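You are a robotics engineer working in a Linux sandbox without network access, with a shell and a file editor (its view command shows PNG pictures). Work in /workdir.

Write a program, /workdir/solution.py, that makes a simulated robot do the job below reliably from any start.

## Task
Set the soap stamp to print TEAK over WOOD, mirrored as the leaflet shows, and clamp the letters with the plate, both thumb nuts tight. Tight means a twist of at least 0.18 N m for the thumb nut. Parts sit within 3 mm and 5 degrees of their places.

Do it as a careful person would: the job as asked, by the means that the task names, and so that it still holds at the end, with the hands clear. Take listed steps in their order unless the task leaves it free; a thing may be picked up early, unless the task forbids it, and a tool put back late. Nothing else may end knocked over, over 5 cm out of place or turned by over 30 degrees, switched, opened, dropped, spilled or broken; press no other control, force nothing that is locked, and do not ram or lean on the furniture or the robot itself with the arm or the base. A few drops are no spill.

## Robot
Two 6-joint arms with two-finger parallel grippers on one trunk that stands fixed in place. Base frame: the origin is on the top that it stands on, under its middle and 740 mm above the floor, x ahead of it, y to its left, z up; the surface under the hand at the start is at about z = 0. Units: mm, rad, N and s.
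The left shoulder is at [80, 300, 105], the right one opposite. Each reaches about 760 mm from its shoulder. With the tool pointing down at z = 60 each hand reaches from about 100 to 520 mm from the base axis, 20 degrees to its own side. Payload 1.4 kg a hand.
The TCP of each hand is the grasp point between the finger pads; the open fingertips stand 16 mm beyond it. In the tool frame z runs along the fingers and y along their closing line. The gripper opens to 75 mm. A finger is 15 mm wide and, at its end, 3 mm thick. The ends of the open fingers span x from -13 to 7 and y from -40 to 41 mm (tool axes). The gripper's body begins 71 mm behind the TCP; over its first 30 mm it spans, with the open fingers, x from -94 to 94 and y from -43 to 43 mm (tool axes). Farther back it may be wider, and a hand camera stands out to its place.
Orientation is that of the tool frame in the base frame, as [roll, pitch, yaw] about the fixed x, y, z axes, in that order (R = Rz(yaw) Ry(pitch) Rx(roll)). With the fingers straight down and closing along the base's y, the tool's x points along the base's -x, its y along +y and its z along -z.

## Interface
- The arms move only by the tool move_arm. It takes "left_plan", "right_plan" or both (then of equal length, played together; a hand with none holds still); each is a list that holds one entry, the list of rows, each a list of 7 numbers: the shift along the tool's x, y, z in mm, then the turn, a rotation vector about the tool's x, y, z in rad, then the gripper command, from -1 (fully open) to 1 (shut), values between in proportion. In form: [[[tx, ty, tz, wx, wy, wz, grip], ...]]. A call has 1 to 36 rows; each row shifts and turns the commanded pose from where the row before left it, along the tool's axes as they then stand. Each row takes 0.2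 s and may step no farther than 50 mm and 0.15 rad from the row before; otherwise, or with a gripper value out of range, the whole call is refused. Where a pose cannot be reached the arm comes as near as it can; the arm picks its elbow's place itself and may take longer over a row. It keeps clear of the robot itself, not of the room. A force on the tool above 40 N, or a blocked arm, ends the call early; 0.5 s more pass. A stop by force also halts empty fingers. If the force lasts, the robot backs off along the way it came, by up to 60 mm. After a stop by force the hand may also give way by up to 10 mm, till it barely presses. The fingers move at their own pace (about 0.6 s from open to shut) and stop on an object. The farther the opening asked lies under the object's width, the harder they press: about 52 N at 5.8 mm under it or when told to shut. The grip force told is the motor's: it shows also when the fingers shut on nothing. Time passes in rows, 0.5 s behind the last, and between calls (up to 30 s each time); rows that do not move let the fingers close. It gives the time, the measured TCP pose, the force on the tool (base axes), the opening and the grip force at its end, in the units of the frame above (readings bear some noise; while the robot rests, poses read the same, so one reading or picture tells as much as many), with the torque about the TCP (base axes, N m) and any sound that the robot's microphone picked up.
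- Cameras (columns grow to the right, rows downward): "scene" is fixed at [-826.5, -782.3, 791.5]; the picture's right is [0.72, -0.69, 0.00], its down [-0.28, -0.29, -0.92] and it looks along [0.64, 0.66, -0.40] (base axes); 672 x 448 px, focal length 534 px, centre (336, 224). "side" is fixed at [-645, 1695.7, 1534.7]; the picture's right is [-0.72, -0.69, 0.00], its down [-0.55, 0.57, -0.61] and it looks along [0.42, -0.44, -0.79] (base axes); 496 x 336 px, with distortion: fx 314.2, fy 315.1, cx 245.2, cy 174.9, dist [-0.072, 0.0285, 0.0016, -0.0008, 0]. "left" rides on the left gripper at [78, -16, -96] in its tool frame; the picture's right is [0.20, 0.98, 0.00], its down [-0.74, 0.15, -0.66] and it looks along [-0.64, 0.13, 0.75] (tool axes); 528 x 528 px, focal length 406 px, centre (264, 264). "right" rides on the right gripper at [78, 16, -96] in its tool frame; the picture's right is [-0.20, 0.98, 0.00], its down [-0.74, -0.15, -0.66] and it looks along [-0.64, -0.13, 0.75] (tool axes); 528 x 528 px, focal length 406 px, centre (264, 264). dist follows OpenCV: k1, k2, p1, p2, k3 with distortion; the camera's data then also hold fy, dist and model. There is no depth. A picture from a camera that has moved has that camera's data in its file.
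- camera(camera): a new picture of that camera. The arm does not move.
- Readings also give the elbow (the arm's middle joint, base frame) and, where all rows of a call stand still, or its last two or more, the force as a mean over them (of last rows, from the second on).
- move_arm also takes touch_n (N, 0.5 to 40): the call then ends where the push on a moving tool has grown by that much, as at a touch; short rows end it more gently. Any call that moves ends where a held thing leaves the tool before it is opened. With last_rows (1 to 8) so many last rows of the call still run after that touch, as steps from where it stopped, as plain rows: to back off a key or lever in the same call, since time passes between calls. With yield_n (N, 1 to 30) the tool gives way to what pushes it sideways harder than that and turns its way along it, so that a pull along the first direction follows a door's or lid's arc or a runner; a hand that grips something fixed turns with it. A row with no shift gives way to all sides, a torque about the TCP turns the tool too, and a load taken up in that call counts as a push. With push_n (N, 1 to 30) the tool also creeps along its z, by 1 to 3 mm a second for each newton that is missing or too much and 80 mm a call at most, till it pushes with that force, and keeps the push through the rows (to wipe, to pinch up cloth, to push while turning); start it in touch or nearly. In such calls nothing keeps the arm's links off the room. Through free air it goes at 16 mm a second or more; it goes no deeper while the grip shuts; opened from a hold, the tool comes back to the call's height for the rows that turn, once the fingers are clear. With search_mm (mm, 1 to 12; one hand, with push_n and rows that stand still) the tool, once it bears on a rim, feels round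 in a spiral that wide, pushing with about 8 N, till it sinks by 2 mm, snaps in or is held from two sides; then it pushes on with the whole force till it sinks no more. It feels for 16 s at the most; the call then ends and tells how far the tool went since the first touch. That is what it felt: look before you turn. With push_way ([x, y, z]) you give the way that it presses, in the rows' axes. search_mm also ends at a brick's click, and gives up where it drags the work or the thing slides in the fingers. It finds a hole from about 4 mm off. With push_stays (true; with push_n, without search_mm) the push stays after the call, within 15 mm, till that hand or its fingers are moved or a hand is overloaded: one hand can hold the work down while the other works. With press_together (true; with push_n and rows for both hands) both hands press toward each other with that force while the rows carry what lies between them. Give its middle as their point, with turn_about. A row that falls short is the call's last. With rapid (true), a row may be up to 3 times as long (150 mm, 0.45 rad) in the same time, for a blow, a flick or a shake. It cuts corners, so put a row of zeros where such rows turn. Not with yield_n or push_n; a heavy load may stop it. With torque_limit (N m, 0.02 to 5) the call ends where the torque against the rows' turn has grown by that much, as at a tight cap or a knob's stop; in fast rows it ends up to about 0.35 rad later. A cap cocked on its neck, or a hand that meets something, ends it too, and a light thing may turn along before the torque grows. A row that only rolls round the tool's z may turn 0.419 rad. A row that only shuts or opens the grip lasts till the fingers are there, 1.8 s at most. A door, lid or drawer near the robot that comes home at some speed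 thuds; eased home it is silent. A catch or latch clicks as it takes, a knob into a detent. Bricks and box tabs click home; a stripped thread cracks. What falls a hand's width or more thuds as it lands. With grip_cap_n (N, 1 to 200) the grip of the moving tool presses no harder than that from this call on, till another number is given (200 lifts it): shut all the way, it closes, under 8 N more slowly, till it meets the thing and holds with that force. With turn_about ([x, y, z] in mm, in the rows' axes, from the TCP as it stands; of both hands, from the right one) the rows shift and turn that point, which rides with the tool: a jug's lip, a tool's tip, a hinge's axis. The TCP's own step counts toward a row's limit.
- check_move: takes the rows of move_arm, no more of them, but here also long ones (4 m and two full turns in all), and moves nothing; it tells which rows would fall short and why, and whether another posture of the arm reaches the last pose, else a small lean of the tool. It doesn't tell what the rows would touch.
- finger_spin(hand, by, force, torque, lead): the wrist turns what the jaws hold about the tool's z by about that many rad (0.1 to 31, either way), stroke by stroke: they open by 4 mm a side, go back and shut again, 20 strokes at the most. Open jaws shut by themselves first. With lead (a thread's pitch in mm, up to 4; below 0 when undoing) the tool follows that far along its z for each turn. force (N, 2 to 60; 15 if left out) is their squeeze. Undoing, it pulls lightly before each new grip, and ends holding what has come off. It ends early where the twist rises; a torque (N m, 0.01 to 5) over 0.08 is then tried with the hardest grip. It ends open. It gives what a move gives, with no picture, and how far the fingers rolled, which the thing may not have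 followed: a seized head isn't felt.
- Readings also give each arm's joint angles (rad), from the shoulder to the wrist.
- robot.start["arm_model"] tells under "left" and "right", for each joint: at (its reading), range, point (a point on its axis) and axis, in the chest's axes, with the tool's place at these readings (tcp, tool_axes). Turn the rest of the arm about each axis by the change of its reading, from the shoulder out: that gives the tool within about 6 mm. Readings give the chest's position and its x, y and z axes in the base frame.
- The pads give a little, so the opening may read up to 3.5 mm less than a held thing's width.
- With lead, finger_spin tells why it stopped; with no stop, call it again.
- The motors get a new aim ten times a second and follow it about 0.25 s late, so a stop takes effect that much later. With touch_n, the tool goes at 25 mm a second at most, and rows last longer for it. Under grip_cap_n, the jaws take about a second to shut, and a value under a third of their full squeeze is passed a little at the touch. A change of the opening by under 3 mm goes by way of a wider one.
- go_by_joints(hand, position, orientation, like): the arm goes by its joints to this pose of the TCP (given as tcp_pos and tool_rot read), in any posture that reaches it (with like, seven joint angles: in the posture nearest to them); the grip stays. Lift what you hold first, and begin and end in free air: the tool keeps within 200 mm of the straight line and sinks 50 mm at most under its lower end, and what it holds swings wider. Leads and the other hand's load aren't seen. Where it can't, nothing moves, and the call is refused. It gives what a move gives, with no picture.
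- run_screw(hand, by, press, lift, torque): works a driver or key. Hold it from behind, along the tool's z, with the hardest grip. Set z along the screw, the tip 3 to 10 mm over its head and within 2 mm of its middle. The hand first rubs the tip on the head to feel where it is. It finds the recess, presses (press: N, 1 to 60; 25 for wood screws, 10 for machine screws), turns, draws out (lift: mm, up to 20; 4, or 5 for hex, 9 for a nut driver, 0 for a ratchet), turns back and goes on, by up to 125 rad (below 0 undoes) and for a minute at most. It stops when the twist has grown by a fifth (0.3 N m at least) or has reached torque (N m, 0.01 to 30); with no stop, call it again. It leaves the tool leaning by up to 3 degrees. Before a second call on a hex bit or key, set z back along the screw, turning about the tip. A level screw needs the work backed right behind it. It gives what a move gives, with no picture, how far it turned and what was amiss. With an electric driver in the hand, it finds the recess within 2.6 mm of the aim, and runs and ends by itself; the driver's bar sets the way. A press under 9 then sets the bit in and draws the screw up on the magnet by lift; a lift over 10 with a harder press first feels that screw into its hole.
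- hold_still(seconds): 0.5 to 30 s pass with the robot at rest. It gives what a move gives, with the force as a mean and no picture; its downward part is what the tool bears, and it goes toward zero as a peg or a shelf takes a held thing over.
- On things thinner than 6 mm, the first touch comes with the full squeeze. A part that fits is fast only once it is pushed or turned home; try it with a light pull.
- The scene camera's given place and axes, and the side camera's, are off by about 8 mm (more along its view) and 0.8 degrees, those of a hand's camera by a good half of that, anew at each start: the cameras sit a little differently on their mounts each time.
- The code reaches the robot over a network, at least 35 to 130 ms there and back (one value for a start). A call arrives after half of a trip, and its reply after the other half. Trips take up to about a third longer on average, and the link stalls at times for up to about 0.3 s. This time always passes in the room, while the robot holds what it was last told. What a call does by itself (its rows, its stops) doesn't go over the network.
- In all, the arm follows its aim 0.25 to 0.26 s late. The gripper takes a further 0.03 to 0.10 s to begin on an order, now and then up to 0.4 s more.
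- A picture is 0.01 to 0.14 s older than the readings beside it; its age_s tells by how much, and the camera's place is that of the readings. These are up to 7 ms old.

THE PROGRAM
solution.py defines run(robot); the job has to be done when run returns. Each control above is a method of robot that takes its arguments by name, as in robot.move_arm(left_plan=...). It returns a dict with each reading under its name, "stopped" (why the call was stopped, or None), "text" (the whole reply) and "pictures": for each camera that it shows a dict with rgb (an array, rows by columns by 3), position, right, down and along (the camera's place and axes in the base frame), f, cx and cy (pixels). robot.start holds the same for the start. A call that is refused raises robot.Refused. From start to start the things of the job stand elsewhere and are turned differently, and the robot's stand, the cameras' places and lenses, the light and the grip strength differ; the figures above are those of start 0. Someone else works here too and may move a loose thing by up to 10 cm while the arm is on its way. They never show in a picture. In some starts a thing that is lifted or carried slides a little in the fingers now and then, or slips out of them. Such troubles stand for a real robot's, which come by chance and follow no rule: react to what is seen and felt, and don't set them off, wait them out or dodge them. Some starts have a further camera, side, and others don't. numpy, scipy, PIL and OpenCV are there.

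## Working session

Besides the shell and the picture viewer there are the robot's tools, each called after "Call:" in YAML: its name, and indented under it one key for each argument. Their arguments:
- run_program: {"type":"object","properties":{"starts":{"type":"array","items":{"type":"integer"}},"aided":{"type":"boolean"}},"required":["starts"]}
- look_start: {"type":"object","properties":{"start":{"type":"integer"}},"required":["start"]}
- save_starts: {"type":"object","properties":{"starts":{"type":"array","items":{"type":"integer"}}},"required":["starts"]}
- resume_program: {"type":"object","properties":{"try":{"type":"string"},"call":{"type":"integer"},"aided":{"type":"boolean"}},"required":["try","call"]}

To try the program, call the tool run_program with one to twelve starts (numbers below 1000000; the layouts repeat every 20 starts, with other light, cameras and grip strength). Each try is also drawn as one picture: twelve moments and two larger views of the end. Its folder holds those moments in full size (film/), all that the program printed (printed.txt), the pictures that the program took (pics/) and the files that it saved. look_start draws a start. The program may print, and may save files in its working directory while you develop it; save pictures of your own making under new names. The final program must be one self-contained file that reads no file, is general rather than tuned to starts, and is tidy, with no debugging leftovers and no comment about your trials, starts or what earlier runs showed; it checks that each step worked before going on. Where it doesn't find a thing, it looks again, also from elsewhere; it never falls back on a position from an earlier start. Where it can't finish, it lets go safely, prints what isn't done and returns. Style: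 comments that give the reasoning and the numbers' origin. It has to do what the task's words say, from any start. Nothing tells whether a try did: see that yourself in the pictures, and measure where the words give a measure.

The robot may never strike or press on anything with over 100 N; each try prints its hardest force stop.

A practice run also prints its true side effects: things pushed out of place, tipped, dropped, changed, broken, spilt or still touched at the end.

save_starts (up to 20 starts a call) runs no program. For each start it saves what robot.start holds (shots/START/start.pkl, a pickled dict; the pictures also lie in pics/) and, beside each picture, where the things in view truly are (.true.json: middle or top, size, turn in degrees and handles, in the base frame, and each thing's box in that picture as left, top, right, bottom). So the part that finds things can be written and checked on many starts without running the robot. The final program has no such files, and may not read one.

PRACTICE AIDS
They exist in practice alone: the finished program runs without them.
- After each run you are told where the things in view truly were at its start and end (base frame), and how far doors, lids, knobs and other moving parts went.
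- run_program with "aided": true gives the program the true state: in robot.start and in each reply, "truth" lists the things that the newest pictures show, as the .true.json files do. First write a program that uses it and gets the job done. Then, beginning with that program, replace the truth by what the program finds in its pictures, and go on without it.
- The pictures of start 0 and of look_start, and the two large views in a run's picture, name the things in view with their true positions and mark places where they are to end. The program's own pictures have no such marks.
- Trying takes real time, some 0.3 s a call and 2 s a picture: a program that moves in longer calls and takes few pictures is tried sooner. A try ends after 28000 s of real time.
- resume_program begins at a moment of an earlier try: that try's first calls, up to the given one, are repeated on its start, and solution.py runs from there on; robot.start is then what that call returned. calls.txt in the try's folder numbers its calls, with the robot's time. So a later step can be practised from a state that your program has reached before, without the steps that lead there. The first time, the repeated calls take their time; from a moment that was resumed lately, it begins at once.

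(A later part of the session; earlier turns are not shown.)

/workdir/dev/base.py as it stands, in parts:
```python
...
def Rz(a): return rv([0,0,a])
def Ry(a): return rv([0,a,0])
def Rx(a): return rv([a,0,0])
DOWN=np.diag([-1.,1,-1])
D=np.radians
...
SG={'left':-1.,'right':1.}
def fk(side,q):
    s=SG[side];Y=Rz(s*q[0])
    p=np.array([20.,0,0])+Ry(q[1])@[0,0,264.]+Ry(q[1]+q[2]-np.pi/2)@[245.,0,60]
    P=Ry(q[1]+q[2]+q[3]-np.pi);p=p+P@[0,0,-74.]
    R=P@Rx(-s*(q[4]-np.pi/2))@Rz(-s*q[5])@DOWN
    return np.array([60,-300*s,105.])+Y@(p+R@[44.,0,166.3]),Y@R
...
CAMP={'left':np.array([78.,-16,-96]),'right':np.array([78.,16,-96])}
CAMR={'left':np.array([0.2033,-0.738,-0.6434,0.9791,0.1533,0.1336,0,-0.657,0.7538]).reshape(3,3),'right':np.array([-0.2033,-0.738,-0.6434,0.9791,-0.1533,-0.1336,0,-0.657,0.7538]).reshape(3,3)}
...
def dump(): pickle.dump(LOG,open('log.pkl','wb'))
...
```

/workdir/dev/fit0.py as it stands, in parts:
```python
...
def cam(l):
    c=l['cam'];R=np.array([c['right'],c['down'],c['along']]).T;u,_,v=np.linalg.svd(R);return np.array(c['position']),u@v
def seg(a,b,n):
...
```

View /workdir/pics/m.png

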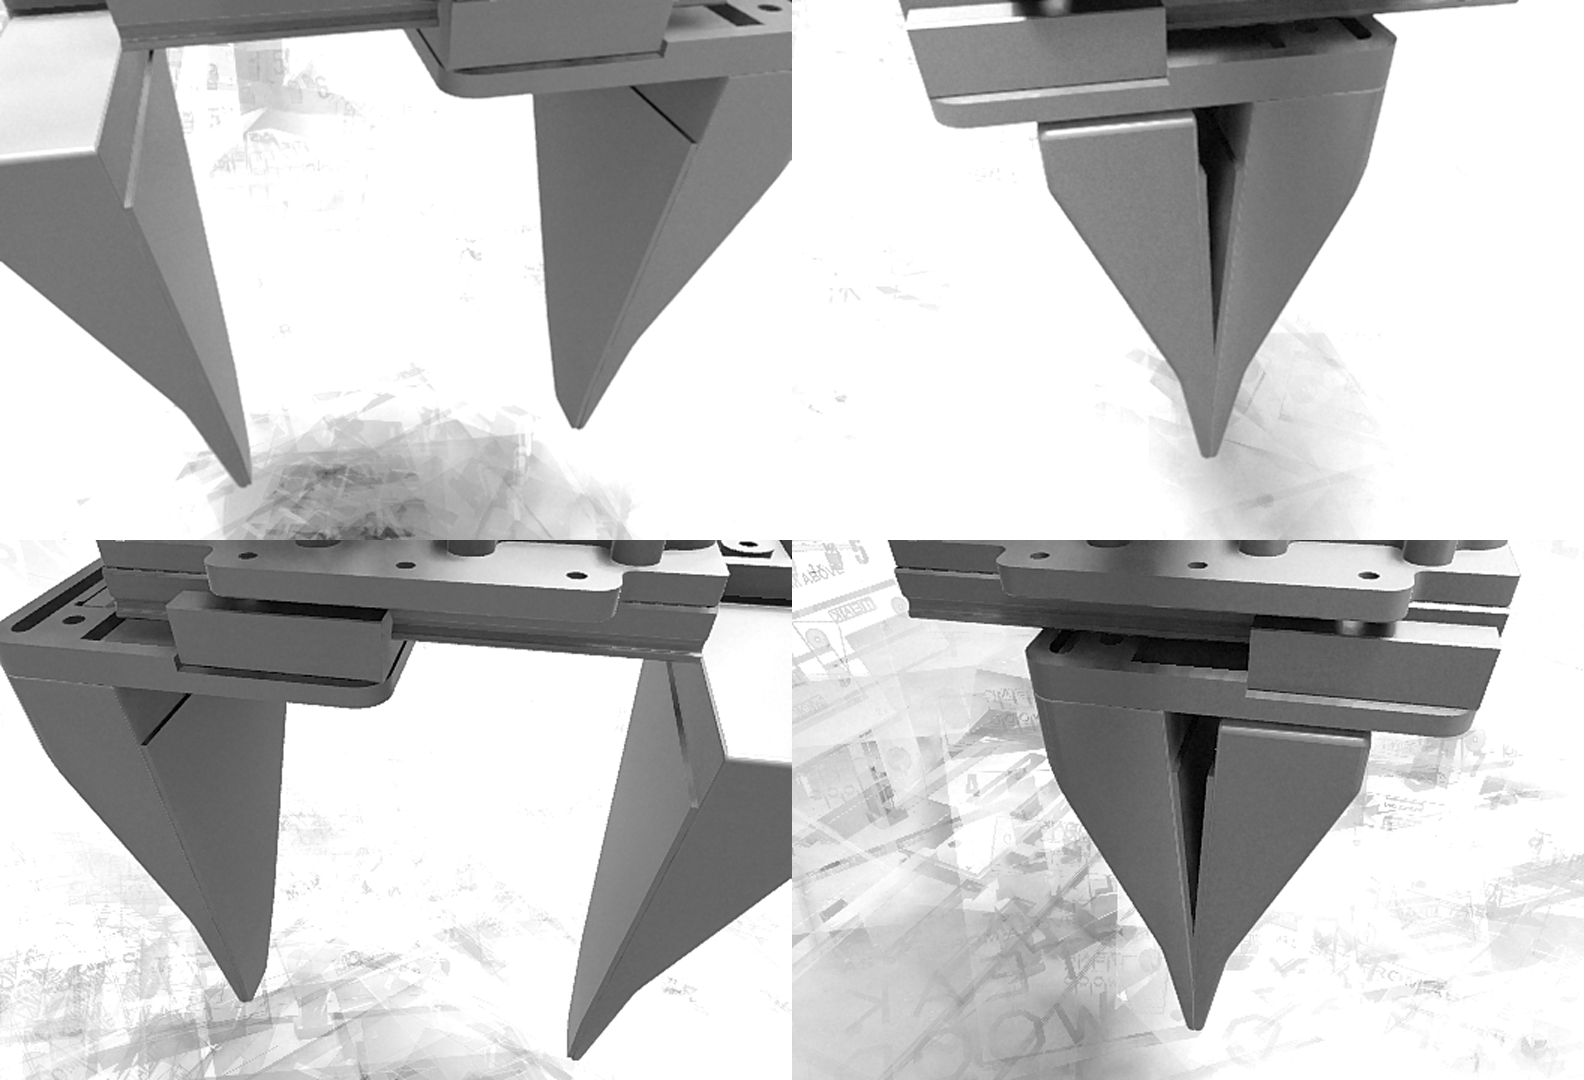

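```bash
cd /workdir; cat > dev/t.py <<'E'
exec(open('dev/fit0.py').read())
def ray(u,v):
    u=527-((u+.5)/1.5-.5);v=527-((v+.5)/1.5-.5);return CAMR['right']@[(u-C)/F,(v-C)/F,1]
def tri(a,b,s):
    A=np.c_[ray(*a),-ray(*b)];t=np.linalg.lstsq(A,np.array([0,s*37.5,0]),rcond=None)[0];return CAMP['right']+ray(*b)*t[1]
def onp(a,y):
    r=ray(*a);return CAMP['right']+r*(y-16)/r[1]
m=lambda u,v:(791-u,v-540)
m2=lambda u,v:(791-(u-792),v-540)
for n,a,b,s in[('Atip',(248,487),(418,457),1),('Aknee',(186,414),(388,381),1),('Apad',(130,207),(415,168),1),('Aroot',(98,150),(400,120),1),('Btip',(575,428),(418,457),-1),('Bknee',(632,347),(448,385),-1),('Bpad',(697,143),(448,166),-1),
  ('lAtip',m(571,1059),m2(1195,1029),1),('lAknee',m(635,991),m2(1225,962),1),('lApad',m(693,808),m2(1212,772),1),('lAroot',m(725,757),m2(1222,728),1),('lBtip',m(248,1001),m2(1195,1029),-1),('lBknee',m(200,932),m2(1171,962),-1),('lBpad',m(145,745),m2(1177,768),-1),('lBtop',m(52,762),m2(1055,793),-1),('lBcor',m(10,672),m2(1038,697),-1)]:
    print(n,tri(a,b,s))
for n,a in(('Btip',(575,428)),('Bfark',(556,393)),('Bfar',(533,95)),('Bgroove',(633,88)),('Bpad',(697,143)),('lBtip',m(248,1001)),('lBfark',m(266,972)),('lBfar',m(286,703)),('lBpad',m(145,745))): print(n,onp(a,-37.5))
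print('Atop',onp((258,192),25),onp(m2(1357,790),25),onp((565,192),-27))
E
python3 dev/t.py
```

```text
Atip [ 1.67 -4.97 15.48]
Aknee [  1.15   1.5  -10.49]
Apad [  2.65  -2.35 -53.98]
Aroot [  0.96  -0.59 -59.91]
Btip [ 1.37 -5.05 15.92]
Bknee [  5.18  -9.15 -11.33]
Bpad [  2.32  -7.08 -53.58]
lAtip [ 4.23  2.42 22.33]
lAknee [ 5.    8.19 -4.45]
lApad [  3.91   4.19 -45.62]
lAroot [  3.98   5.35 -52.68]
lBtip [ 3.65  2.32 23.27]
lBknee [ 5.6  -2.34 -2.51]
lBpad [  3.83  -0.95 -45.53]
lBtop [  2.46 -21.41 -37.24]
lBcor [  1.53 -21.58 -52.94]
Btip [  7.61 -37.5    6.02]
Bfark [ -2.93 -37.5    6.52]
Bfar [-41.62 -37.5  -42.49]
Bgroove [ -6.58 -37.5  -57.84]
Bpad [ 11.36 -37.5  -58.17]
lBtip [  0.17 -37.5   28.6 ]
lBfark [-11.5  -37.5   31.67]
lBfar [-51.18 -37.5  -22.81]
lBpad [  5.55 -37.5  -45.73]
Atop [-155.72   25.     37.53] [  0.7   25.   -43.32] [ -0.41 -27.   -45.7 ]
```

```bash
cd /workdir; cat > dev/t.py <<'E'
exec(open('dev/fit0.py').read())
rows=[]
for run,i in(('3',4),('10',3),('0',14),('8',38)):
    L=pickle.load(open(f'runs/006_start{run}/log.pkl','rb'));l=L[i]
    rgb=l['cam']['rgb'].astype('f4')
    reg=rgb[380:440,200:330] if l['w']<5 else np.concatenate([rgb[340:400,100:140],rgb[340:400,420:460]])
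    w=reg.reshape(-1,3).mean(0);print(w);rgb=cv2.GaussianBlur(rgb*w.mean()/w,(0,0),.7)[::-1,::-1][140:]
    r,g,b=rgb.transpose(2,0,1);s=r+g+b+15
    ch=[np.clip(rgb[...,::-1],0,255)]
    for c in ((np.minimum(r,g)-b-.5*np.maximum(r-g,0))/s*255/.25,(b-r)/s*255/.25):
        ch.append(np.repeat(np.clip(c+40,0,255)[...,None],3,2))
    rows.append(np.hstack(ch))
cv2.imwrite('pics/m.png',cv2.resize(np.vstack(rows).astype('u1'),None,fx=.8,fy=.8,interpolation=cv2.INTER_AREA))
E
python3 dev/t.py
```

```text
[45.61 44.5  43.38]
[35.33 37.36 42.11]
[34.88 34.77 29.26]
[30.52 30.31 29.92]
```

View /workdir/pics/m.png

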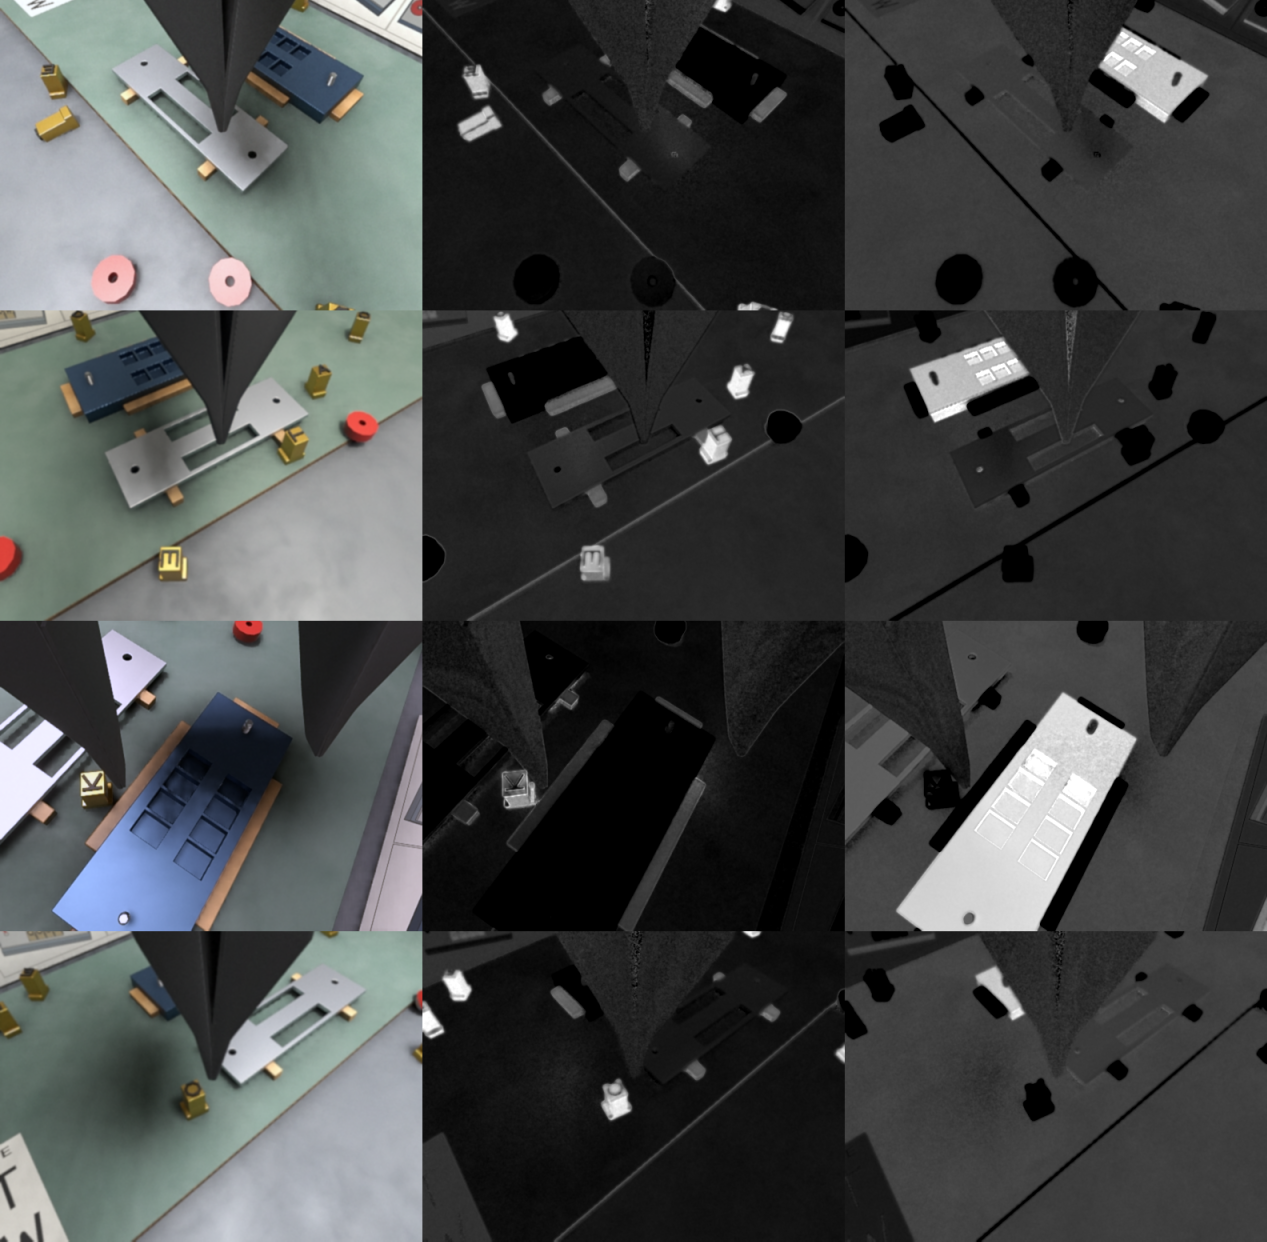

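```bash
cd /workdir; mkdir -p src; cat > src/a_math.py <<'E'
import itertools

import cv2
import numpy as np
from scipy.optimize import least_squares
from scipy.spatial import ConvexHull
from scipy.spatial.transform import Rotation

DEG = np.pi / 180
X, Y, Z = np.eye(3)


# ----------------------------------------------------------------------------------------------
# Poses: 4 x 4 matrices, in mm and rad
# ----------------------------------------------------------------------------------------------

def turn(vector):
    return cv2.Rodrigues(np.array(vector, float))[0]


def turn_vector(matrix):
    return Rotation.from_matrix(matrix[:3, :3]).as_rotvec()


def pose(position=(0, 0, 0), rotation=np.eye(3)):
    result = np.eye(4)
    result[:3, :3], result[:3, 3] = rotation, position
    return result


def inverse(frame):
    return pose(-frame[:3, :3].T @ frame[:3, 3], frame[:3, :3].T)


def apply(frame, points):
    return np.asarray(points) @ frame[:3, :3].T + frame[:3, 3]


def nudged(frame, step):
    """The frame shifted by step[:3] and turned by step[3:], both in its own axes."""
    return frame @ pose(step[:3], turn(step[3:]))


def difference(frame, other):
    """The step that nudges frame into other."""
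    between = inverse(frame) @ other
    return np.r_[between[:3, 3], turn_vector(between)]


def shifted(frame, offset):
    return pose(frame[:3, 3] + offset, frame[:3, :3])


def lying_flat(x, y, z, yaw):
    return pose((x, y, z), turn(yaw * Z))


def yaw_of(frame):
    return np.arctan2(frame[1, 0], frame[0, 0])


def unit(vector):
    return vector / np.maximum(np.linalg.norm(vector, axis=-1, keepdims=True), 1e-9)


def norm(vector):
    return float(np.linalg.norm(vector))


def weights(*spreads):
    """Information matrix of independent errors with these standard deviations."""
    return np.diag(1 / np.square(np.array(spreads, float)))


E
cat > dev/v1.py <<'E'
exec(open('/workdir/dev/base.py').read())
exec(open('/workdir/src/a_math.py').read())
class Shape:
    def __init__(s): s.rows=[];s.solids=[]
    def edge(s,a,b,n1,n2,step,kind=0):
        a,b=np.array(a,float),np.array(b,float);L=norm(b-a);n=max(1,int(round(L/step)));m=min(1.,L*.2)
        for t in m+(np.arange(n)+.5)/n*(L-2*m): s.rows.append(np.r_[a+(b-a)*t/L,(b-a)/L,n1,n2,kind])
    def prism(s,outline,z0,z1,step,hole=False):
        o=np.array(outline,float);n=len(o);d=unit(np.roll(o,-1,0)-o);N=np.c_[d[:,1],-d[:,0],np.zeros(n)]*(-1 if hole else 1)
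        for i in range(n):
            a,b=o[i],o[(i+1)%n]
            s.edge([*a,z1],[*b,z1],Z,N[i],step,int(hole))
            if not hole: s.edge([*a,z0],[*b,z0],-Z,N[i],step);s.edge([*a,z0],[*a,z1],N[i-1],N[i],step)
    def done(s):
        r=np.array(s.rows);s.P,s.T,s.n1,s.n2,s.kind=r[:,:3],r[:,3:6],r[:,6:9],r[:,9:12],r[:,12];return s
def rect(x,y,a,b): return [(x-a/2,y-b/2),(x+a/2,y-b/2),(x+a/2,y+b/2),(x-a/2,y+b/2)]
def holder_shape(g=(17,18,21,16,16)):
    s=Shape();s.prism(rect(0,0,72,184),-g[4],0,4)
    for r in(-1,1):
        for k in(-1.5,-.5,.5,1.5): s.prism(rect(r*g[0],k*g[1],g[2],g[3]),-6,0,3.5,True)
    return s.done()
F=406.5;C=263.5
def project(Tco,P):
    Q=apply(Tco,P);return Q[:,:2]/np.maximum(Q[:,2:],1)*F+C
class Shot:
    def __init__(s,l,white):
        s.l=l;s.side=l['side'];s.q=l['q'];s.w=l['w']
        s.rgb=cv2.GaussianBlur(l['cam']['rgb'].astype('f4')*(white.mean()/white).astype('f4'),(0,0),.6)
        r,g,b=cv2.split(s.rgb);t=r+g+b+15
        s.ch={'blue':(b-r)/t,'gold':(np.minimum(r,g)-b-.5*np.maximum(r-g,0))/t,'red':(r-np.maximum(g,b))/t}
        c=l['cam'];u,_,v=np.linalg.svd(np.array([c['right'],c['down'],c['along']]).T);s.T=pose(c['position'],u@v)
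        m=np.ones((528,528),'u1');h=-1 if s.side=='left' else 1;Tc=inverse(pose(CAMP[s.side],CAMR[s.side]))
        for f in(1,-1):
            V=np.array([(3,0,19),(-7,0,20),(-46,0,-33),(3,5.5,-7),(2,25,-41),(2,25,-60),(3,0,-60),(-46,0,-60),(-46,22,-41)],float);V[:,1]=f*(V[:,1]+s.w/2)
            cv2.fillConvexPoly(m,cv2.convexHull(project(Tc,V).astype('i4')),0)
        m[450:]=0;s.free=m
def whiteof(L,side):
    a=[l['cam']['rgb'][380:430,220:310].reshape(-1,3).mean(0) for l in L if l['side']==side and l['w']<5];return np.median(a,0)
def profiles(im,u,n,t,s):
    X_=(u[:,None]+s[None,:,None]*n[:,None]).astype('f4');G=0
    for o in(-1.2,0,1.2):
        Y_=X_+(o*t[:,None]).astype('f4');G=G+cv2.remap(im,Y_[...,0],Y_[...,1],cv2.INTER_LINEAR,borderMode=cv2.BORDER_REPLICATE)/3
    return G
def match(shot,S,Tco,reach,chan,inner):
    eye=inverse(Tco)[:3,3];v=unit(eye-S.P);f1=(v*S.n1).sum(1);f2=(v*S.n2).sum(1)
    sil=(f1*f2<0)&(S.kind==0);cre=(f1>.06)&(f2>.06)
    u=project(Tco,S.P);use=(sil|(cre&inner))&(u>5).all(1)&(u<523).all(1)
    ui=np.clip(u.round().astype(int),0,527);use&=shot.free[ui[:,1],ui[:,0]]>0
    i=np.flatnonzero(use)
    if len(i)<5: return None
    u=u[i];t=unit(project(Tco,S.P[i]+S.T[i]*.1)-u);n=np.c_[-t[:,1],t[:,0]]
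    out=np.where(sil[i,None],S.n1[i]+S.n2[i],S.n2[i]);n*=np.sign(((project(Tco,S.P[i]+.1*out)-u)*n).sum(1))[:,None]
    s=np.arange(-reach-2,reach+2.01,.5);G=profiles(shot.rgb,u,n,t,s);K=profiles(shot.ch[chan],u,n,t,s)
    dG=G[:,2:]-G[:,:-2];lum=G.mean(2)[:,1:-1]+12;mag=np.linalg.norm(dG,axis=2);s=s[1:-1]
    sc=np.where(sil[i,None],(K[:,:-2]-K[:,2:])/.02,np.where(S.kind[i,None]==1,-dG.mean(2),mag/1.7)/lum/.04)
    pk=np.zeros_like(sc,bool);pk[:,2:-2]=(sc[:,2:-2]>=sc[:,1:-3])&(sc[:,2:-2]>sc[:,3:-1])
    val=np.where(pk&(sc>1),np.sqrt(np.maximum(sc,0))*np.exp(-.5*(s/reach)**2),0);k=val.argmax(1);ok=val.max(1)>0
    near=np.abs(np.arange(len(s))-k[:,None])<=2
    m2=np.where(S.kind[i,None]==1,-dG.mean(2),mag)
    k=np.clip(np.where(near,m2,-1e9).argmax(1),1,len(s)-2);j=np.arange(len(k));a,b,c=m2[j,k-1],m2[j,k],m2[j,k+1]
    d=s[k]+np.clip(.25*(a-c)/np.minimum(a-2*b+c,-1e-6),-.25,.25)
    return i[ok],(u+n*d[:,None])[ok],n[ok],len(i)
def jac(Tco,P,n):
    Q=apply(Tco,P);g=np.c_[n,-(n*Q[:,:2]).sum(1)/Q[:,2]]*F/Q[:,2:];g=g@Tco[:3,:3];return np.c_[g,np.cross(P,g)]
def fit(shot,S,T0,W,chan,stages):
    T=T0
    for reach,inner in stages:
        m=match(shot,S,T,reach,chan,inner)
        if m is None: return None
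        i,u,n,tot=m
        for it in range(4):
            r=((u-project(T,S.P[i]))*n).sum(1);J=jac(T,S.P[i],n);sg=max(.5,reach/4);w=1/(1+(r/sg)**2)/(2*sg)**2
            H=(J.T*w)@J;T=nudged(T,np.linalg.solve(H+W,J.T@(w*r)+W@difference(T,T0)))
    return T,H,(np.abs(r)<.8).sum(),tot,(i,u,n,r)
def draw(shot,S,T,m,k=2):
    im=cv2.resize(np.clip(shot.rgb[:,:,::-1],0,255).astype('u1'),None,fx=k,fy=k,interpolation=cv2.INTER_CUBIC)
    for u,r in zip(project(T,S.P[m[0]]),m[3]): cv2.circle(im,tuple(np.round(((u+.5)*k-.5)*16).astype(int)),14,(0,255,0) if abs(r)<.8 else (0,0,255),-1,cv2.LINE_AA,4)
    return im[::-1,::-1]
E
cat > dev/t.py <<'E'
exec(open('dev/v1.py').read())
S=holder_shape();out={};keep=[]
for run in('0','3','8','10'):
    L=pickle.load(open(f'runs/006_start{run}/log.pkl','rb'));wb={s:whiteof(L,s) for s in('left','right')}
    t=[t for t in L[0]['truth'] if t['name']=='type holder'][0];H=lying_flat(*t['centre'][:2],25,D(t['yaw']+90));txt=''
    for k,l in enumerate(L):
        sh=Shot(l,wb[l['side']]);T0=inverse(sh.T)@H;u=project(T0,np.zeros((1,3)))[0]
        if not(T0[2,3]>0 and T0[2,3]<380 and 0<u[0]<528 and 0<u[1]<400): continue
        r=fit(sh,S,T0,weights(10,10,6,.03,.03,.05),'blue',[(35,False),(25,False),(14,False),(8,False),(4,False),(3,True),(2,True),(2,True)])
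        if r is None: continue
        txt+=f'{k}:{r[2]}/{r[3]} '
        if r[2]>.55*r[3] and r[2]>70: out[run,k]=dict(T=r[0],H=r[1],holder=H,side=l['side'],q=l['q'],tag=l['tag'],nom=sh.T,m=r[4],cp=l['cp'],p=l['p']);
        if run=='3' and k in(14,20): keep.append(draw(sh,S,r[0],r[4])[400:])
    print(run,txt)
cv2.imwrite('pics/m.png',np.vstack(keep));pickle.dump(out,open('dev/hp.pkl','wb'))
v=list(out.values())[::3]
def f(x):
    S=holder_shape(x[:5]);return np.concatenate([((o['m'][1]-project(nudged(o['T'],x[5+6*k:11+6*k]),S.P[o['m'][0]]))*o['m'][2]).sum(1) for k,o in enumerate(v[:25])])
s=least_squares(f,np.r_[17,18,21,16,16,np.zeros(150)],loss='cauchy',f_scale=.4,x_scale='jac',max_nfev=12);print(s.x[:5],np.median(np.abs(s.fun)))
E
time python3 dev/t.py
```

```text
0 3:132/245 4:73/122 11:169/292 12:185/187 13:166/193 14:190/193 15:162/165 16:164/170 17:83/209 18:101/214 19:94/215 20:127/287 21:224/258 22:84/201 23:170/170 24:110/203 25:103/212 26:99/214 27:96/213 28:94/214 29:97/214 30:93/212 31:102/214 32:106/214 33:96/214 37:146/212 39:51/176 45:161/273 46:127/269 47:190/209 48:179/191 49:174/186 50:181/191 51:181/199 52:155/174 53:184/189 54:172/175 55:71/213 56:139/222 57:194/215 58:163/259 59:158/177 60:155/179 
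3 3:197/241 4:91/145 11:137/292 12:164/262 13:126/258 14:153/247 15:184/193 16:150/172 17:91/247 18:45/222 19:128/203 20:213/261 21:215/258 22:101/259 23:63/213 24:187/211 25:50/222 26:44/222 27:48/220 28:46/223 29:41/221 30:42/221 31:45/220 32:43/223 33:43/220 37:120/212 39:52/215 45:150/284 46:102/200 47:183/191 48:140/184 49:107/176 50:158/177 51:184/207 52:156/276 53:233/265 54:235/270 55:201/215 56:192/219 57:191/220 58:211/243 59:158/278 60:156/275 
8 3:119/247 4:77/116 11:146/292 12:177/226 13:181/185 14:184/242 15:119/257 16:128/241 17:144/253 18:113/239 19:189/243 20:211/237 21:205/256 22:192/256 23:188/204 24:187/187 25:109/241 26:108/239 27:104/238 28:109/238 29:104/238 30:106/239 31:102/239 32:107/239 33:109/241 37:96/187 39:75/203 45:100/266 46:160/179 47:159/188 48:183/187 49:154/176 50:164/182 51:155/176 52:143/217 53:129/233 54:129/228 55:128/263 56:133/280 57:103/235 58:110/247 59:136/217 60:81/222 
10 3:68/95 4:181/226 10:64/148 11:206/266 12:129/239 13:99/225 14:186/239 15:163/222 16:222/269 17:220/269 18:164/237 19:138/221 20:90/217 21:103/252 22:192/235 23:179/196 24:183/204 25:168/242 26:161/236 27:166/238 28:163/236 29:162/238 30:158/235 31:157/235 32:160/235 33:163/240 46:110/255 47:63/128 
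[16.97 18.02 20.74 15.81 15.23] 0.1529636049958486
real	0m14.055s
user	0m16.061s
sys	0m0.128s
```

View /workdir/pics/m.png

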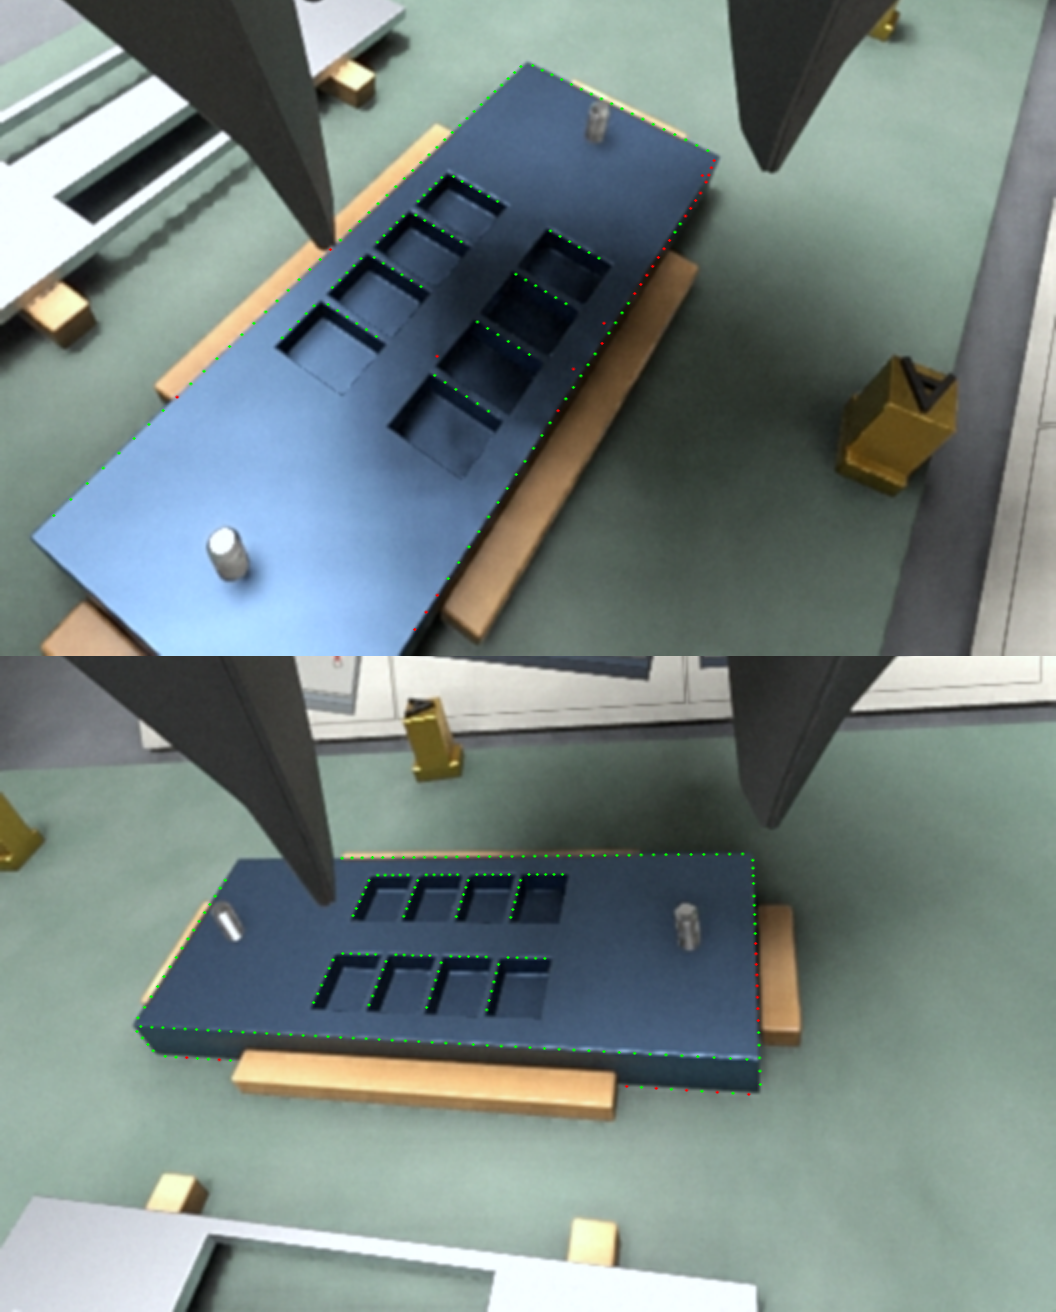

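```bash
cd /workdir; cat >> dev/v1.py <<'E'
def holder_shape(g=(17,18,20.8,15.8,15,7)):
    s=Shape();s.prism(rect(0,0,72,184),-g[4],0,4)
    for r in(-1,1):
        for k in(-1.5,-.5,.5,1.5): s.prism(rect(r*g[0],k*g[1],g[2],g[3]),-6,0,3.5,True)
    s.done();low=(s.n1[:,2]<-.5)&((np.abs(s.P[:,1])<54)|(np.abs(s.P[:,0])<23));s.P[low,2]=-g[5];s.P[low]+=s.n2[low]*.5;s.low=low
    return s
def fit_multi(sh,S,T0,W,chan,coarse,fine,tries=14):
    r=fit(sh,S,T0,W,chan,coarse+fine);rng=np.random.default_rng(0)
    for k in range(tries):
        if r is None or r[2]>.85*r[3]: break
        T1=nudged(r[0],rng.normal(size=6)*[2,2,1.5,.015,.015,.015])
        r2=fit(sh,S,T1,W*.1,chan,[(7,True),(5,True)]+fine)
        if r2 and r2[2]>r[2]: r=r2
    return r
E
sed -i "s/r=fit(sh,S,T0,weights(10,10,6,.03,.03,.05),'blue',.*/r=fit_multi(sh,S,T0,weights(10,10,6,.03,.03,.05),'blue',[(35,False),(25,False),(14,False),(8,False)],[(4,True),(3,True),(2,True),(2,True)])/; s/r\[2\]>.55\*r\[3\]/r[2]>.7*r[3]/; s/x\[:5\]/x[:6]/g; s/x\[5+6\*k:11+6\*k\]/x[6+6*k:12+6*k]/; s/np.r_\[17,18,21,16,16,/np.r_[17,18,21,16,15,7,/" dev/t.py; time python3 dev/t.py
```

```text
0 3:230/238 4:89/117 11:258/292 12:186/188 13:183/213 14:189/193 15:161/165 16:162/170 17:176/203 18:172/204 19:187/212 20:228/287 21:217/252 22:177/193 23:167/176 24:169/201 25:172/206 26:174/207 27:174/207 28:172/206 29:173/207 30:173/205 31:172/205 32:173/205 33:173/206 37:205/209 39:167/179 45:262/270 46:229/269 47:191/209 48:179/191 49:174/186 50:183/191 51:180/199 52:155/174 53:184/189 54:172/175 55:181/211 56:194/223 57:194/216 58:223/256 59:156/177 60:155/179 
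3 3:230/241 4:130/148 11:269/292 12:209/259 13:207/253 14:204/246 15:186/193 16:148/172 17:191/236 18:194/215 19:189/237 20:246/262 21:220/258 22:224/256 23:203/236 24:208/211 25:207/214 26:207/216 27:202/215 28:204/215 29:206/215 30:194/215 31:207/215 32:207/214 33:206/216 37:137/209 39:107/215 45:276/291 46:124/196 47:181/192 48:173/184 49:127/170 50:159/177 51:187/209 52:224/274 53:233/265 54:229/270 55:202/218 56:193/221 57:190/221 58:211/243 59:222/276 60:221/273 
8 3:221/238 4:100/114 11:268/292 12:194/233 13:178/185 14:194/242 15:205/247 16:186/240 17:233/266 18:220/237 19:211/243 20:236/237 21:250/256 22:213/256 23:177/192 24:187/187 25:229/239 26:223/236 27:221/234 28:225/235 29:219/236 30:223/237 31:222/237 32:218/237 33:219/237 37:191/195 39:209/217 45:244/264 46:155/179 47:159/187 48:183/188 49:154/176 50:163/180 51:156/176 52:197/218 53:192/233 54:193/228 55:206/256 56:217/275 57:191/227 58:230/241 59:200/218 60:203/219 
10 3:88/93 4:222/226 10:151/152 11:251/266 12:202/233 13:196/218 14:185/239 15:197/228 16:230/269 17:260/269 18:211/238 19:212/221 20:186/213 21:223/251 22:204/235 23:176/196 24:189/205 25:215/243 26:211/237 27:212/239 28:211/237 29:211/238 30:211/236 31:211/236 32:209/236 33:214/240 46:124/256 47:119/121 
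[17.01 17.99 20.74 15.87 15.32  8.62] 0.10729014967511226
real	0m21.214s
user	0m23.298s
sys	0m0.148s
```

```bash
cd /workdir; cat > dev/cal1.py <<'E'
exec(open('dev/v1.py').read())
O=pickle.load(open('dev/hp.pkl','rb'))
def frames(side,q):
    s=SG[side];Yw=Rz(s*q[0]);o=np.array([60,-300*s,105.])
    p1=o+Yw@[20.,0,0];p2=p1+Yw@Ry(q[1])@[0,0,264.];p3=p2+Yw@Ry(q[1]+q[2]-np.pi/2)@[245.,0,60]
    P=Yw@Ry(q[1]+q[2]+q[3]-np.pi);w=p3+P@[0,0,-74.];R=P@Rx(-s*(q[4]-np.pi/2))@Rz(-s*q[5])@DOWN
    return [o,p1,p2,p3,w,w],[s*Z,Yw@Y,Yw@Y,Yw@Y,-s*P@X,s*R@Z],R
def grav(side,q):
    p,a,R=frames(side,q)
    m=[(1.4,(p[1]+p[2])/2,1),(1.0,(p[2]+p[3])/2,2),(.45,(p[3]+p[4])/2,3),(.4,p[4],4),(.8,p[4]+R@[10,0,70],5)]
    return np.array([sum(np.cross(c-p[j],[0,0,-9.81e-3*w])@a[j] for w,c,l in m if l>=j) for j in range(6)])
def camT(side,q,x,mode):
    g=grav(side,q);dq=x[:6]+(x[12:18]*g if mode>0 else 0)+(x[18:24]*np.tanh(g/.05) if mode>1 else 0)
    p,R=fk(side,q+dq);return nudged(pose(p,R)@pose(CAMP[side],CAMR[side]),x[6:12])
if __name__=='__main__':
  for run in('0','3','8','10'):
    for side in('right','left'):
        v=[o for k,o in O.items() if k[0]==run and o['side']==side and o['tag'] not in('step',)]
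        if len(v)<8: continue
        for mode in(0,1,2):
            def res(x): return [difference(o['T'],inverse(camT(side,o['q'],x,mode))@nudged(o['holder'],[0,0,x[24],0,0,0])) for o in v]
            def f(x): return np.r_[np.concatenate([np.linalg.cholesky(np.linalg.inv(np.linalg.inv(o['H']+1e-6*np.eye(6))+np.diag([.3,.3,.3,.002,.002,.002])**2)).T@d for o,d in zip(v,res(x))]),x[:6]/.04,x[6:9]/3,x[9:12]/.005,x[12:18]/.02,x[18:24]/.01,x[24]/.5]
            s=least_squares(f,np.zeros(25),x_scale='jac',loss='soft_l1');r=np.array(res(s.x));x=s.x
            print(run,side,mode,'cost %.0f'%s.cost,'rms',np.sqrt((r[:,:3]**2).mean(0)),np.degrees(np.sqrt((r[:,3:]**2).mean(0))),'off',np.degrees(x[:6]),x[6:9],np.degrees(x[9:12]),'%.1f'%x[24])
            if mode==2: print('    flex',np.degrees(x[12:18]),'play',np.degrees(x[18:24]))
    for k,o in O.items():
        if k[0]==run and o['tag'] in('rep','step') and o['side']=='right' and run in('3','8'):
            Tc=o['holder']@inverse(o['T']);tip=apply(Tc@inverse(pose(CAMP['right'],CAMR['right'])),[0,0,0]);print(o['tag'],o['cp'],o['p']-o['cp'],tip-o['p'])
E
time python3 dev/cal1.py
```

```text
0 right 0 cost 85 rms [0.88 0.67 0.77] [0.19 0.45 0.13] off [-0.85  0.02  0.8  -0.33 -1.61  0.68] [5.42 3.69 3.67] [-0.39 -0.02 -0.07] 0.4
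0 right 1 cost 63 rms [0.88 0.69 0.59] [0.17 0.41 0.11] off [-0.9  -1.06  0.38 -0.11 -1.68  0.62] [5.54 2.68 5.96] [-0.09 -0.11 -0.17] 0.1
0 right 2 cost 61 rms [0.77 0.68 0.59] [0.18 0.42 0.12] off [-0.88 -0.91  0.43 -0.13 -1.71  0.64] [5.27 2.67 5.89] [-0.1  -0.13 -0.18] 0.1
    flex [ 0.    0.06  0.06 -0.5   1.7   0.01] play [-0.   -0.05  0.03  0.13 -0.06  0.13]
0 left 0 cost 90 rms [0.78 0.72 0.89] [0.19 0.37 0.11] off [-0.11  1.04 -0.55  0.54  0.13 -2.61] [-0.5   0.66  4.38] [-0.14 -0.58 -0.23] -0.6
0 left 1 cost 75 rms [0.8  0.63 0.61] [0.19 0.33 0.11] off [-0.15  0.61 -4.3   0.92  0.02 -2.69] [-0.67  0.97  4.92] [ 0.02 -0.49 -0.21] -0.0
0 left 2 cost 68 rms [0.72 0.59 0.57] [0.21 0.31 0.11] off [-0.11  0.7  -4.53  0.84  0.02 -2.66] [-0.74  1.29  4.32] [ 0.03 -0.47 -0.2 ] -0.0
    flex [-0.    0.02  0.74 -1.17  0.69 -0.01] play [-0.    0.04 -0.13  0.14 -0.24 -0.01]
3 right 0 cost 136 rms [0.96 1.27 1.2 ] [0.27 0.21 0.16] off [ 0.4   1.8  -1.61  1.54  1.01 -7.52] [ 3.36 -3.77 -6.13] [-0.12  0.17  0.01] -1.3
3 right 1 cost 116 rms [0.85 1.08 0.83] [0.25 0.26 0.17] off [ 0.34  2.18 -4.74  2.    0.94 -7.55] [ 3.61 -4.54 -5.22] [-0.04  0.21  0.04] -0.3
3 right 2 cost 113 rms [0.81 1.15 0.87] [0.25 0.28 0.14] off [ 0.36  1.93 -4.52  2.28  0.96 -7.51] [ 3.56 -5.42 -4.48] [-0.08  0.2   0.03] -0.2
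    flex [-0.   -0.03  0.39  0.88 -0.42 -0.06] play [-0.    0.09 -0.13 -0.2   0.08 -0.2 ]
3 left 0 cost 209 rms [1.76 3.73 2.04] [0.2  0.53 0.15] off [ 0.98 -1.5   3.01 -4.95 -1.17 -0.73] [ -0.53   6.22 -15.9 ] [-0.72  0.63  0.57] 0.8
3 left 1 cost 146 rms [1.03 4.23 0.53] [0.38 0.43 0.21] off [ 1.04 -4.3   3.95 -4.56 -1.32 -0.85] [ -0.28   3.73 -12.66] [-0.89  0.85  0.64] 0.2
3 left 2 cost 144 rms [0.99 4.22 0.52] [0.39 0.44 0.2 ] off [ 1.06 -4.14  4.1  -4.38 -1.33 -0.85] [ -0.11   3.31 -12.45] [-0.9   0.85  0.59] 0.1
    flex [-0.    0.23 -0.17 -0.51  2.    0.05] play [ 0.   -0.13  0.13 -0.16  0.16  0.29]
rep [361.75 -34.2  152.7 ] [-0.35 -0.7  -0.7 ] [-0.23 -5.88 -0.72]
rep [361.75 -34.2  152.7 ] [ 1.05 -0.2  -0.4 ] [-1.81 -4.68 -0.35]
step [361.75 -33.7  152.7 ] [ 0.35 -0.8  -0.4 ] [-1.32 -4.77 -0.71]
step [361.75 -33.2  152.7 ] [ 0.45 -0.6   1.  ] [-1.21 -5.32 -0.69]
step [361.75 -32.7  152.7 ] [ 0.75 -0.6   0.7 ] [-1.14 -5.37 -0.56]
step [361.75 -32.2  152.7 ] [ 0.75 -1.1   0.8 ] [-1.1  -5.36 -0.61]
step [361.75 -32.7  152.7 ] [-0.25 -0.6  -0.2 ] [-0.44 -5.71 -0.97]
step [361.75 -33.2  152.7 ] [-0.15 -1.2  -1.  ] [-1.09 -5.11 -0.86]
step [361.75 -33.7  152.7 ] [ 0.25  0.3  -0.1 ] [-0.92 -5.59 -0.5 ]
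8 right 0 cost 76 rms [0.64 0.64 0.99] [0.25 0.38 0.15] off [ 0.26  0.63 -0.14 -0.12  0.9  -0.53] [ 3.1  -4.87 -9.9 ] [-0.21  0.13  0.03] -0.5
8 right 1 cost 63 rms [0.71 0.58 0.82] [0.27 0.38 0.16] off [ 0.31 -0.09 -2.34 -0.06  0.98 -0.49] [ 3.12 -5.06 -8.27] [0.   0.14 0.03] -0.2
8 right 2 cost 61 rms [0.69 0.55 0.82] [0.26 0.38 0.15] off [ 0.31 -0.11 -2.42 -0.06  0.99 -0.48] [ 3.11 -5.14 -8.3 ] [0.04 0.14 0.03] -0.2
    flex [-0.    0.04  0.45 -0.2   1.   -0.04] play [ 0.   -0.01 -0.11  0.03 -0.13 -0.17]
8 left 0 cost 92 rms [0.7  1.11 0.93] [0.25 0.23 0.13] off [-0.34  1.18 -0.71  0.82  0.12 -1.43] [ 1.27  3.3  -2.88] [-0.17 -0.16 -0.15] -1.4
8 left 1 cost 79 rms [0.63 1.15 0.66] [0.28 0.16 0.14] off [-0.33  0.61 -3.71  1.01  0.1  -1.43] [ 1.23  3.47 -1.98] [ 0.05 -0.14 -0.12] -0.3
8 left 2 cost 76 rms [0.71 0.97 0.65] [0.26 0.21 0.14] off [-0.36  0.61 -3.65  1.28  0.07 -1.45] [ 1.06  3.18 -1.9 ] [-0.02 -0.12 -0.1 ] -0.2
    flex [-0.    0.04  0.5   0.06  0.3  -0.  ] play [-0.    0.04 -0.12 -0.18 -0.07  0.01]
rep [348.48 -50.39 149.97] [-0.98 -2.01  0.23] [-8.3  -2.76 -2.58]
rep [348.48 -50.39 149.97] [ 0.22 -0.91  0.53] [-9.29 -1.94 -2.2 ]
step [348.48 -49.89 149.97] [ 0.22 -0.21  0.53] [-8.86 -2.79 -2.12]
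step [348.48 -49.39 149.97] [ 0.22 -0.71  0.53] [-8.79 -2.7  -2.1 ]
step [348.48 -48.89 149.97] [ 0.32 -0.71  0.63] [-8.71 -2.86 -2.15]
step [348.48 -48.39 149.97] [-0.58 -0.81  0.03] [-8.45 -3.02 -2.58]
step [348.48 -48.89 149.97] [-0.58 -0.31  0.03] [-8.47 -3.07 -2.55]
step [348.48 -49.39 149.97] [-0.28 -0.21 -0.17] [-8.86 -2.6  -2.41]
step [348.48 -49.89 149.97] [ 0.12 -0.51 -0.47] [-9.44 -1.94 -2.37]
10 right 0 cost 92 rms [0.86 1.   1.07] [0.21 0.22 0.14] off [-0.14  0.85 -0.78  1.21 -0.02 -0.97] [ 3.48 -0.89 -8.84] [0.41 0.15 0.04] -0.2
10 right 1 cost 91 rms [0.81 0.99 1.08] [0.22 0.22 0.15] off [-0.14  0.89 -1.33  1.2  -0.02 -0.97] [ 3.49 -0.82 -8.91] [0.42 0.16 0.04] -0.1
10 right 2 cost 91 rms [0.81 0.98 1.09] [0.22 0.22 0.14] off [-0.14  0.83 -1.31  1.24 -0.02 -0.96] [ 3.5  -0.96 -8.71] [0.4  0.16 0.04] -0.2
    flex [ 0.   -0.    0.1   0.07 -0.75 -0.02] play [ 0.    0.05 -0.07 -0.    0.09 -0.11]
real	1m36.771s
user	1m36.808s
sys	0m0.044s
```

```bash
cd /workdir; cat > dev/fing.py <<'E'
exec(open('dev/v1.py').read())
# vertices: tip inner, tip outer, knee, top, far knee, far top   (x, outward, z)
V0=np.array([(3,0,19),(3,2,19),(3.5,5.5,-7),(2,24,-41),(-7,0,19),(-46,0,-33)],float)
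def pts(V,w,side):
    P=[];T=[];O=[]
    for f in(1,-1):
        segs=[(1,2,8,(0,1,0)),(2,3,8,(0,1,0)),(0,1,2,(0,0,1))]
        if w>50: segs+=[(4,5,12,(-1,-1,0))]+([(0,4,3,(0,-1,1))] if f*SG[side]<0 else [])
        for a,b,n,o in segs:
            t=np.linspace(.12,.88 if b!=3 else .6,n)[:,None] if n>2 else np.array([[.4],[.6]])
            p=V[a]+t*(V[b]-V[a]);p[:,1]=f*(p[:,1]+w/2);P.append(p);T+= [unit(V[b]-V[a])*[1,f,1]]*n;O+=[np.array(o)*[1,f,1]]*n
    return np.vstack(P),np.array(T),np.array(O,float)
def fm(im,Tc,V,w,side,reach):
    P,T,O=pts(V,w,side);u=project(Tc,P);t=unit(project(Tc,P+.1*T)-u);n=np.c_[-t[:,1],t[:,0]];n*=np.sign(((project(Tc,P+.1*O)-u)*n).sum(1))[:,None]
    s=np.arange(-reach-1,reach+1.01,.5);G=profiles(im,u,n,t,s);g=G[:,2:]-G[:,:-2];s=s[1:-1]
    k=np.clip((g*np.exp(-.5*(s/reach)**2)).argmax(1),1,len(s)-2);j=np.arange(len(k));a,b,c=g[j,k-1],g[j,k],g[j,k+1]
    d=s[k]+np.clip(.25*(a-c)/np.minimum(a-2*b+c,-1e-6),-.25,.25);return u+n*d[:,None],n,b>3
def ffit(ims,side,V):
    T0=inverse(pose(CAMP[side],CAMR[side]));T=T0;W=weights(5,5,7,.005,.005,.005)
    for reach in(50,35,20,10,5,3,2):
        M=[(pts(V,w,side)[0],)+fm(im,T,V,w,side,reach) for w,im in ims];P,u,n,ok=[np.concatenate(x) for x in zip(*M)]
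        for it in range(5):
            r=((u-project(T,P))*n).sum(1);J=jac(T,P,n);sg=max(.5,reach/4);w=ok/(1+(r/sg)**2)/sg**2
            T=nudged(T,np.linalg.solve((J.T*w)@J+W,J.T@(w*r)+W@difference(T,T0)))
    return T,(np.abs(r)<1).mean()
def comp(a): return cv2.GaussianBlur(np.percentile(np.array(a,'f4').mean(3),80,axis=0).astype('f4'),(0,0),.6)
if __name__=='__main__':
  Dt=[]
  for run in('0','3','8','10'):
    L=pickle.load(open(f'runs/006_start{run}/log.pkl','rb'))
    for side in('right','left'):
        ims=[(w,comp([l['cam']['rgb'] for l in L if l['side']==side and abs(l['w']-w)<1 and l['tag'] not in('step','rep')])) for w in(75,0)]
        Dt.append([side,ims,None])
  V=V0.copy();free=np.ones((6,3),bool);free[[0,4,5],1]=False
  for it in range(5):
    for d in Dt: d[2],q=ffit(d[1],d[0],V)
    M=[[fm(im,d[2],V,w,d[0],6 if it<2 else 3) for w,im in d[1]] for d in Dt]
    def f(x):
        Vx=V.copy();Vx[free]+=x[:15];out=[(Vx-V0)[free]/3]
        for k,d in enumerate(Dt):
            T=nudged(d[2],x[15+6*k:21+6*k])
            for (w,im),(u,n,ok) in zip(d[1],M[k]): out.append((((u-project(T,pts(Vx,w,d[0])[0]))*n).sum(1)*ok)/.4)
            out.append(difference(pose(CAMP[d[0]],CAMR[d[0]]),inverse(T))/[3,3,6,.005,.005,.005])
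        return np.concatenate(out)
    s=least_squares(f,np.zeros(15+48),loss='soft_l1',x_scale='jac',max_nfev=10);V[free]+=s.x[:15];print(np.median(np.abs(s.fun))*.4)
  print(V);pickle.dump(V,open('dev/V.pkl','wb'))
  for d in Dt:
    T,q=ffit(d[1],d[0],V);T1,q1=ffit(d[1][:1],d[0],V);e=difference(pose(CAMP[d[0]],CAMR[d[0]]),inverse(T));print(d[0],'%.2f'%q,e[:3],np.degrees(e[3:]),'open only',apply(T1,[0,0,15])-apply(T,[0,0,15]))
  E=[]
  for s in range(20):
    st=pickle.load(open(f'shots/{s}/start.pkl','rb'))
    for side in('right','left'):
        T,q=ffit([(75,comp([st['pictures'][side]['rgb']]))],side,V)
        if q>.6: E.append((inverse(T)[:3,3]-CAMP[side])*[1,SG[side],1])
  E=np.array(E);print(len(E),E.mean(0),E.std(0),(E@CAMR['right']).std(0))
E
time python3 dev/fing.py
```

```text
0.1433230253112352
0.13046890578453435
0.12472651276968261
0.12464557739699965
0.1263976606573268
[[  2.7    0.    20.  ]
 [  4.27   1.74  17.8 ]
 [  4.56   6.39  -9.38]
 [  5.06  19.35 -41.29]
 [-11.98   0.    17.48]
 [-47.46   0.   -32.87]]
right 0.92 [ 3.01  1.55 12.3 ] [-0.17  0.7  -0.88] open only [-0.33 -0.02 -0.18]
left 0.92 [-0.31 -1.67 10.91] [-0.2  -0.68 -0.16] open only [ 0.15  0.1  -0.25]
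right 0.92 [ 3.12 -4.25 -0.99] [-0.05  0.43  0.16] open only [-0.09  0.09 -0.29]
left 0.93 [ 0.87  2.87 -3.81] [-0.31  0.52  0.21] open only [ 0.01 -0.05  0.12]
right 0.92 [ 1.91 -6.29 -0.61] [ 0.12  0.49 -0.02] open only [-0.1   0.05 -0.27]
left 0.97 [1.99 2.04 5.4 ] [ 0.08 -0.48  0.12] open only [ 0.1   0.09 -0.19]
right 0.92 [ 2.05 -1.97 -1.51] [ 0.56  0.69 -0.31] open only [-0.15  0.09 -0.4 ]
left 0.95 [3.02 0.19 1.14] [0.53 0.04 0.31] open only [ 0.07  0.01 -0.08]
40 [-1.49  0.61  3.1 ] [4.23 3.17 3.78] [3.1  2.71 5.02]
real	0m11.309s
user	0m15.474s
sys	0m0.200s
```

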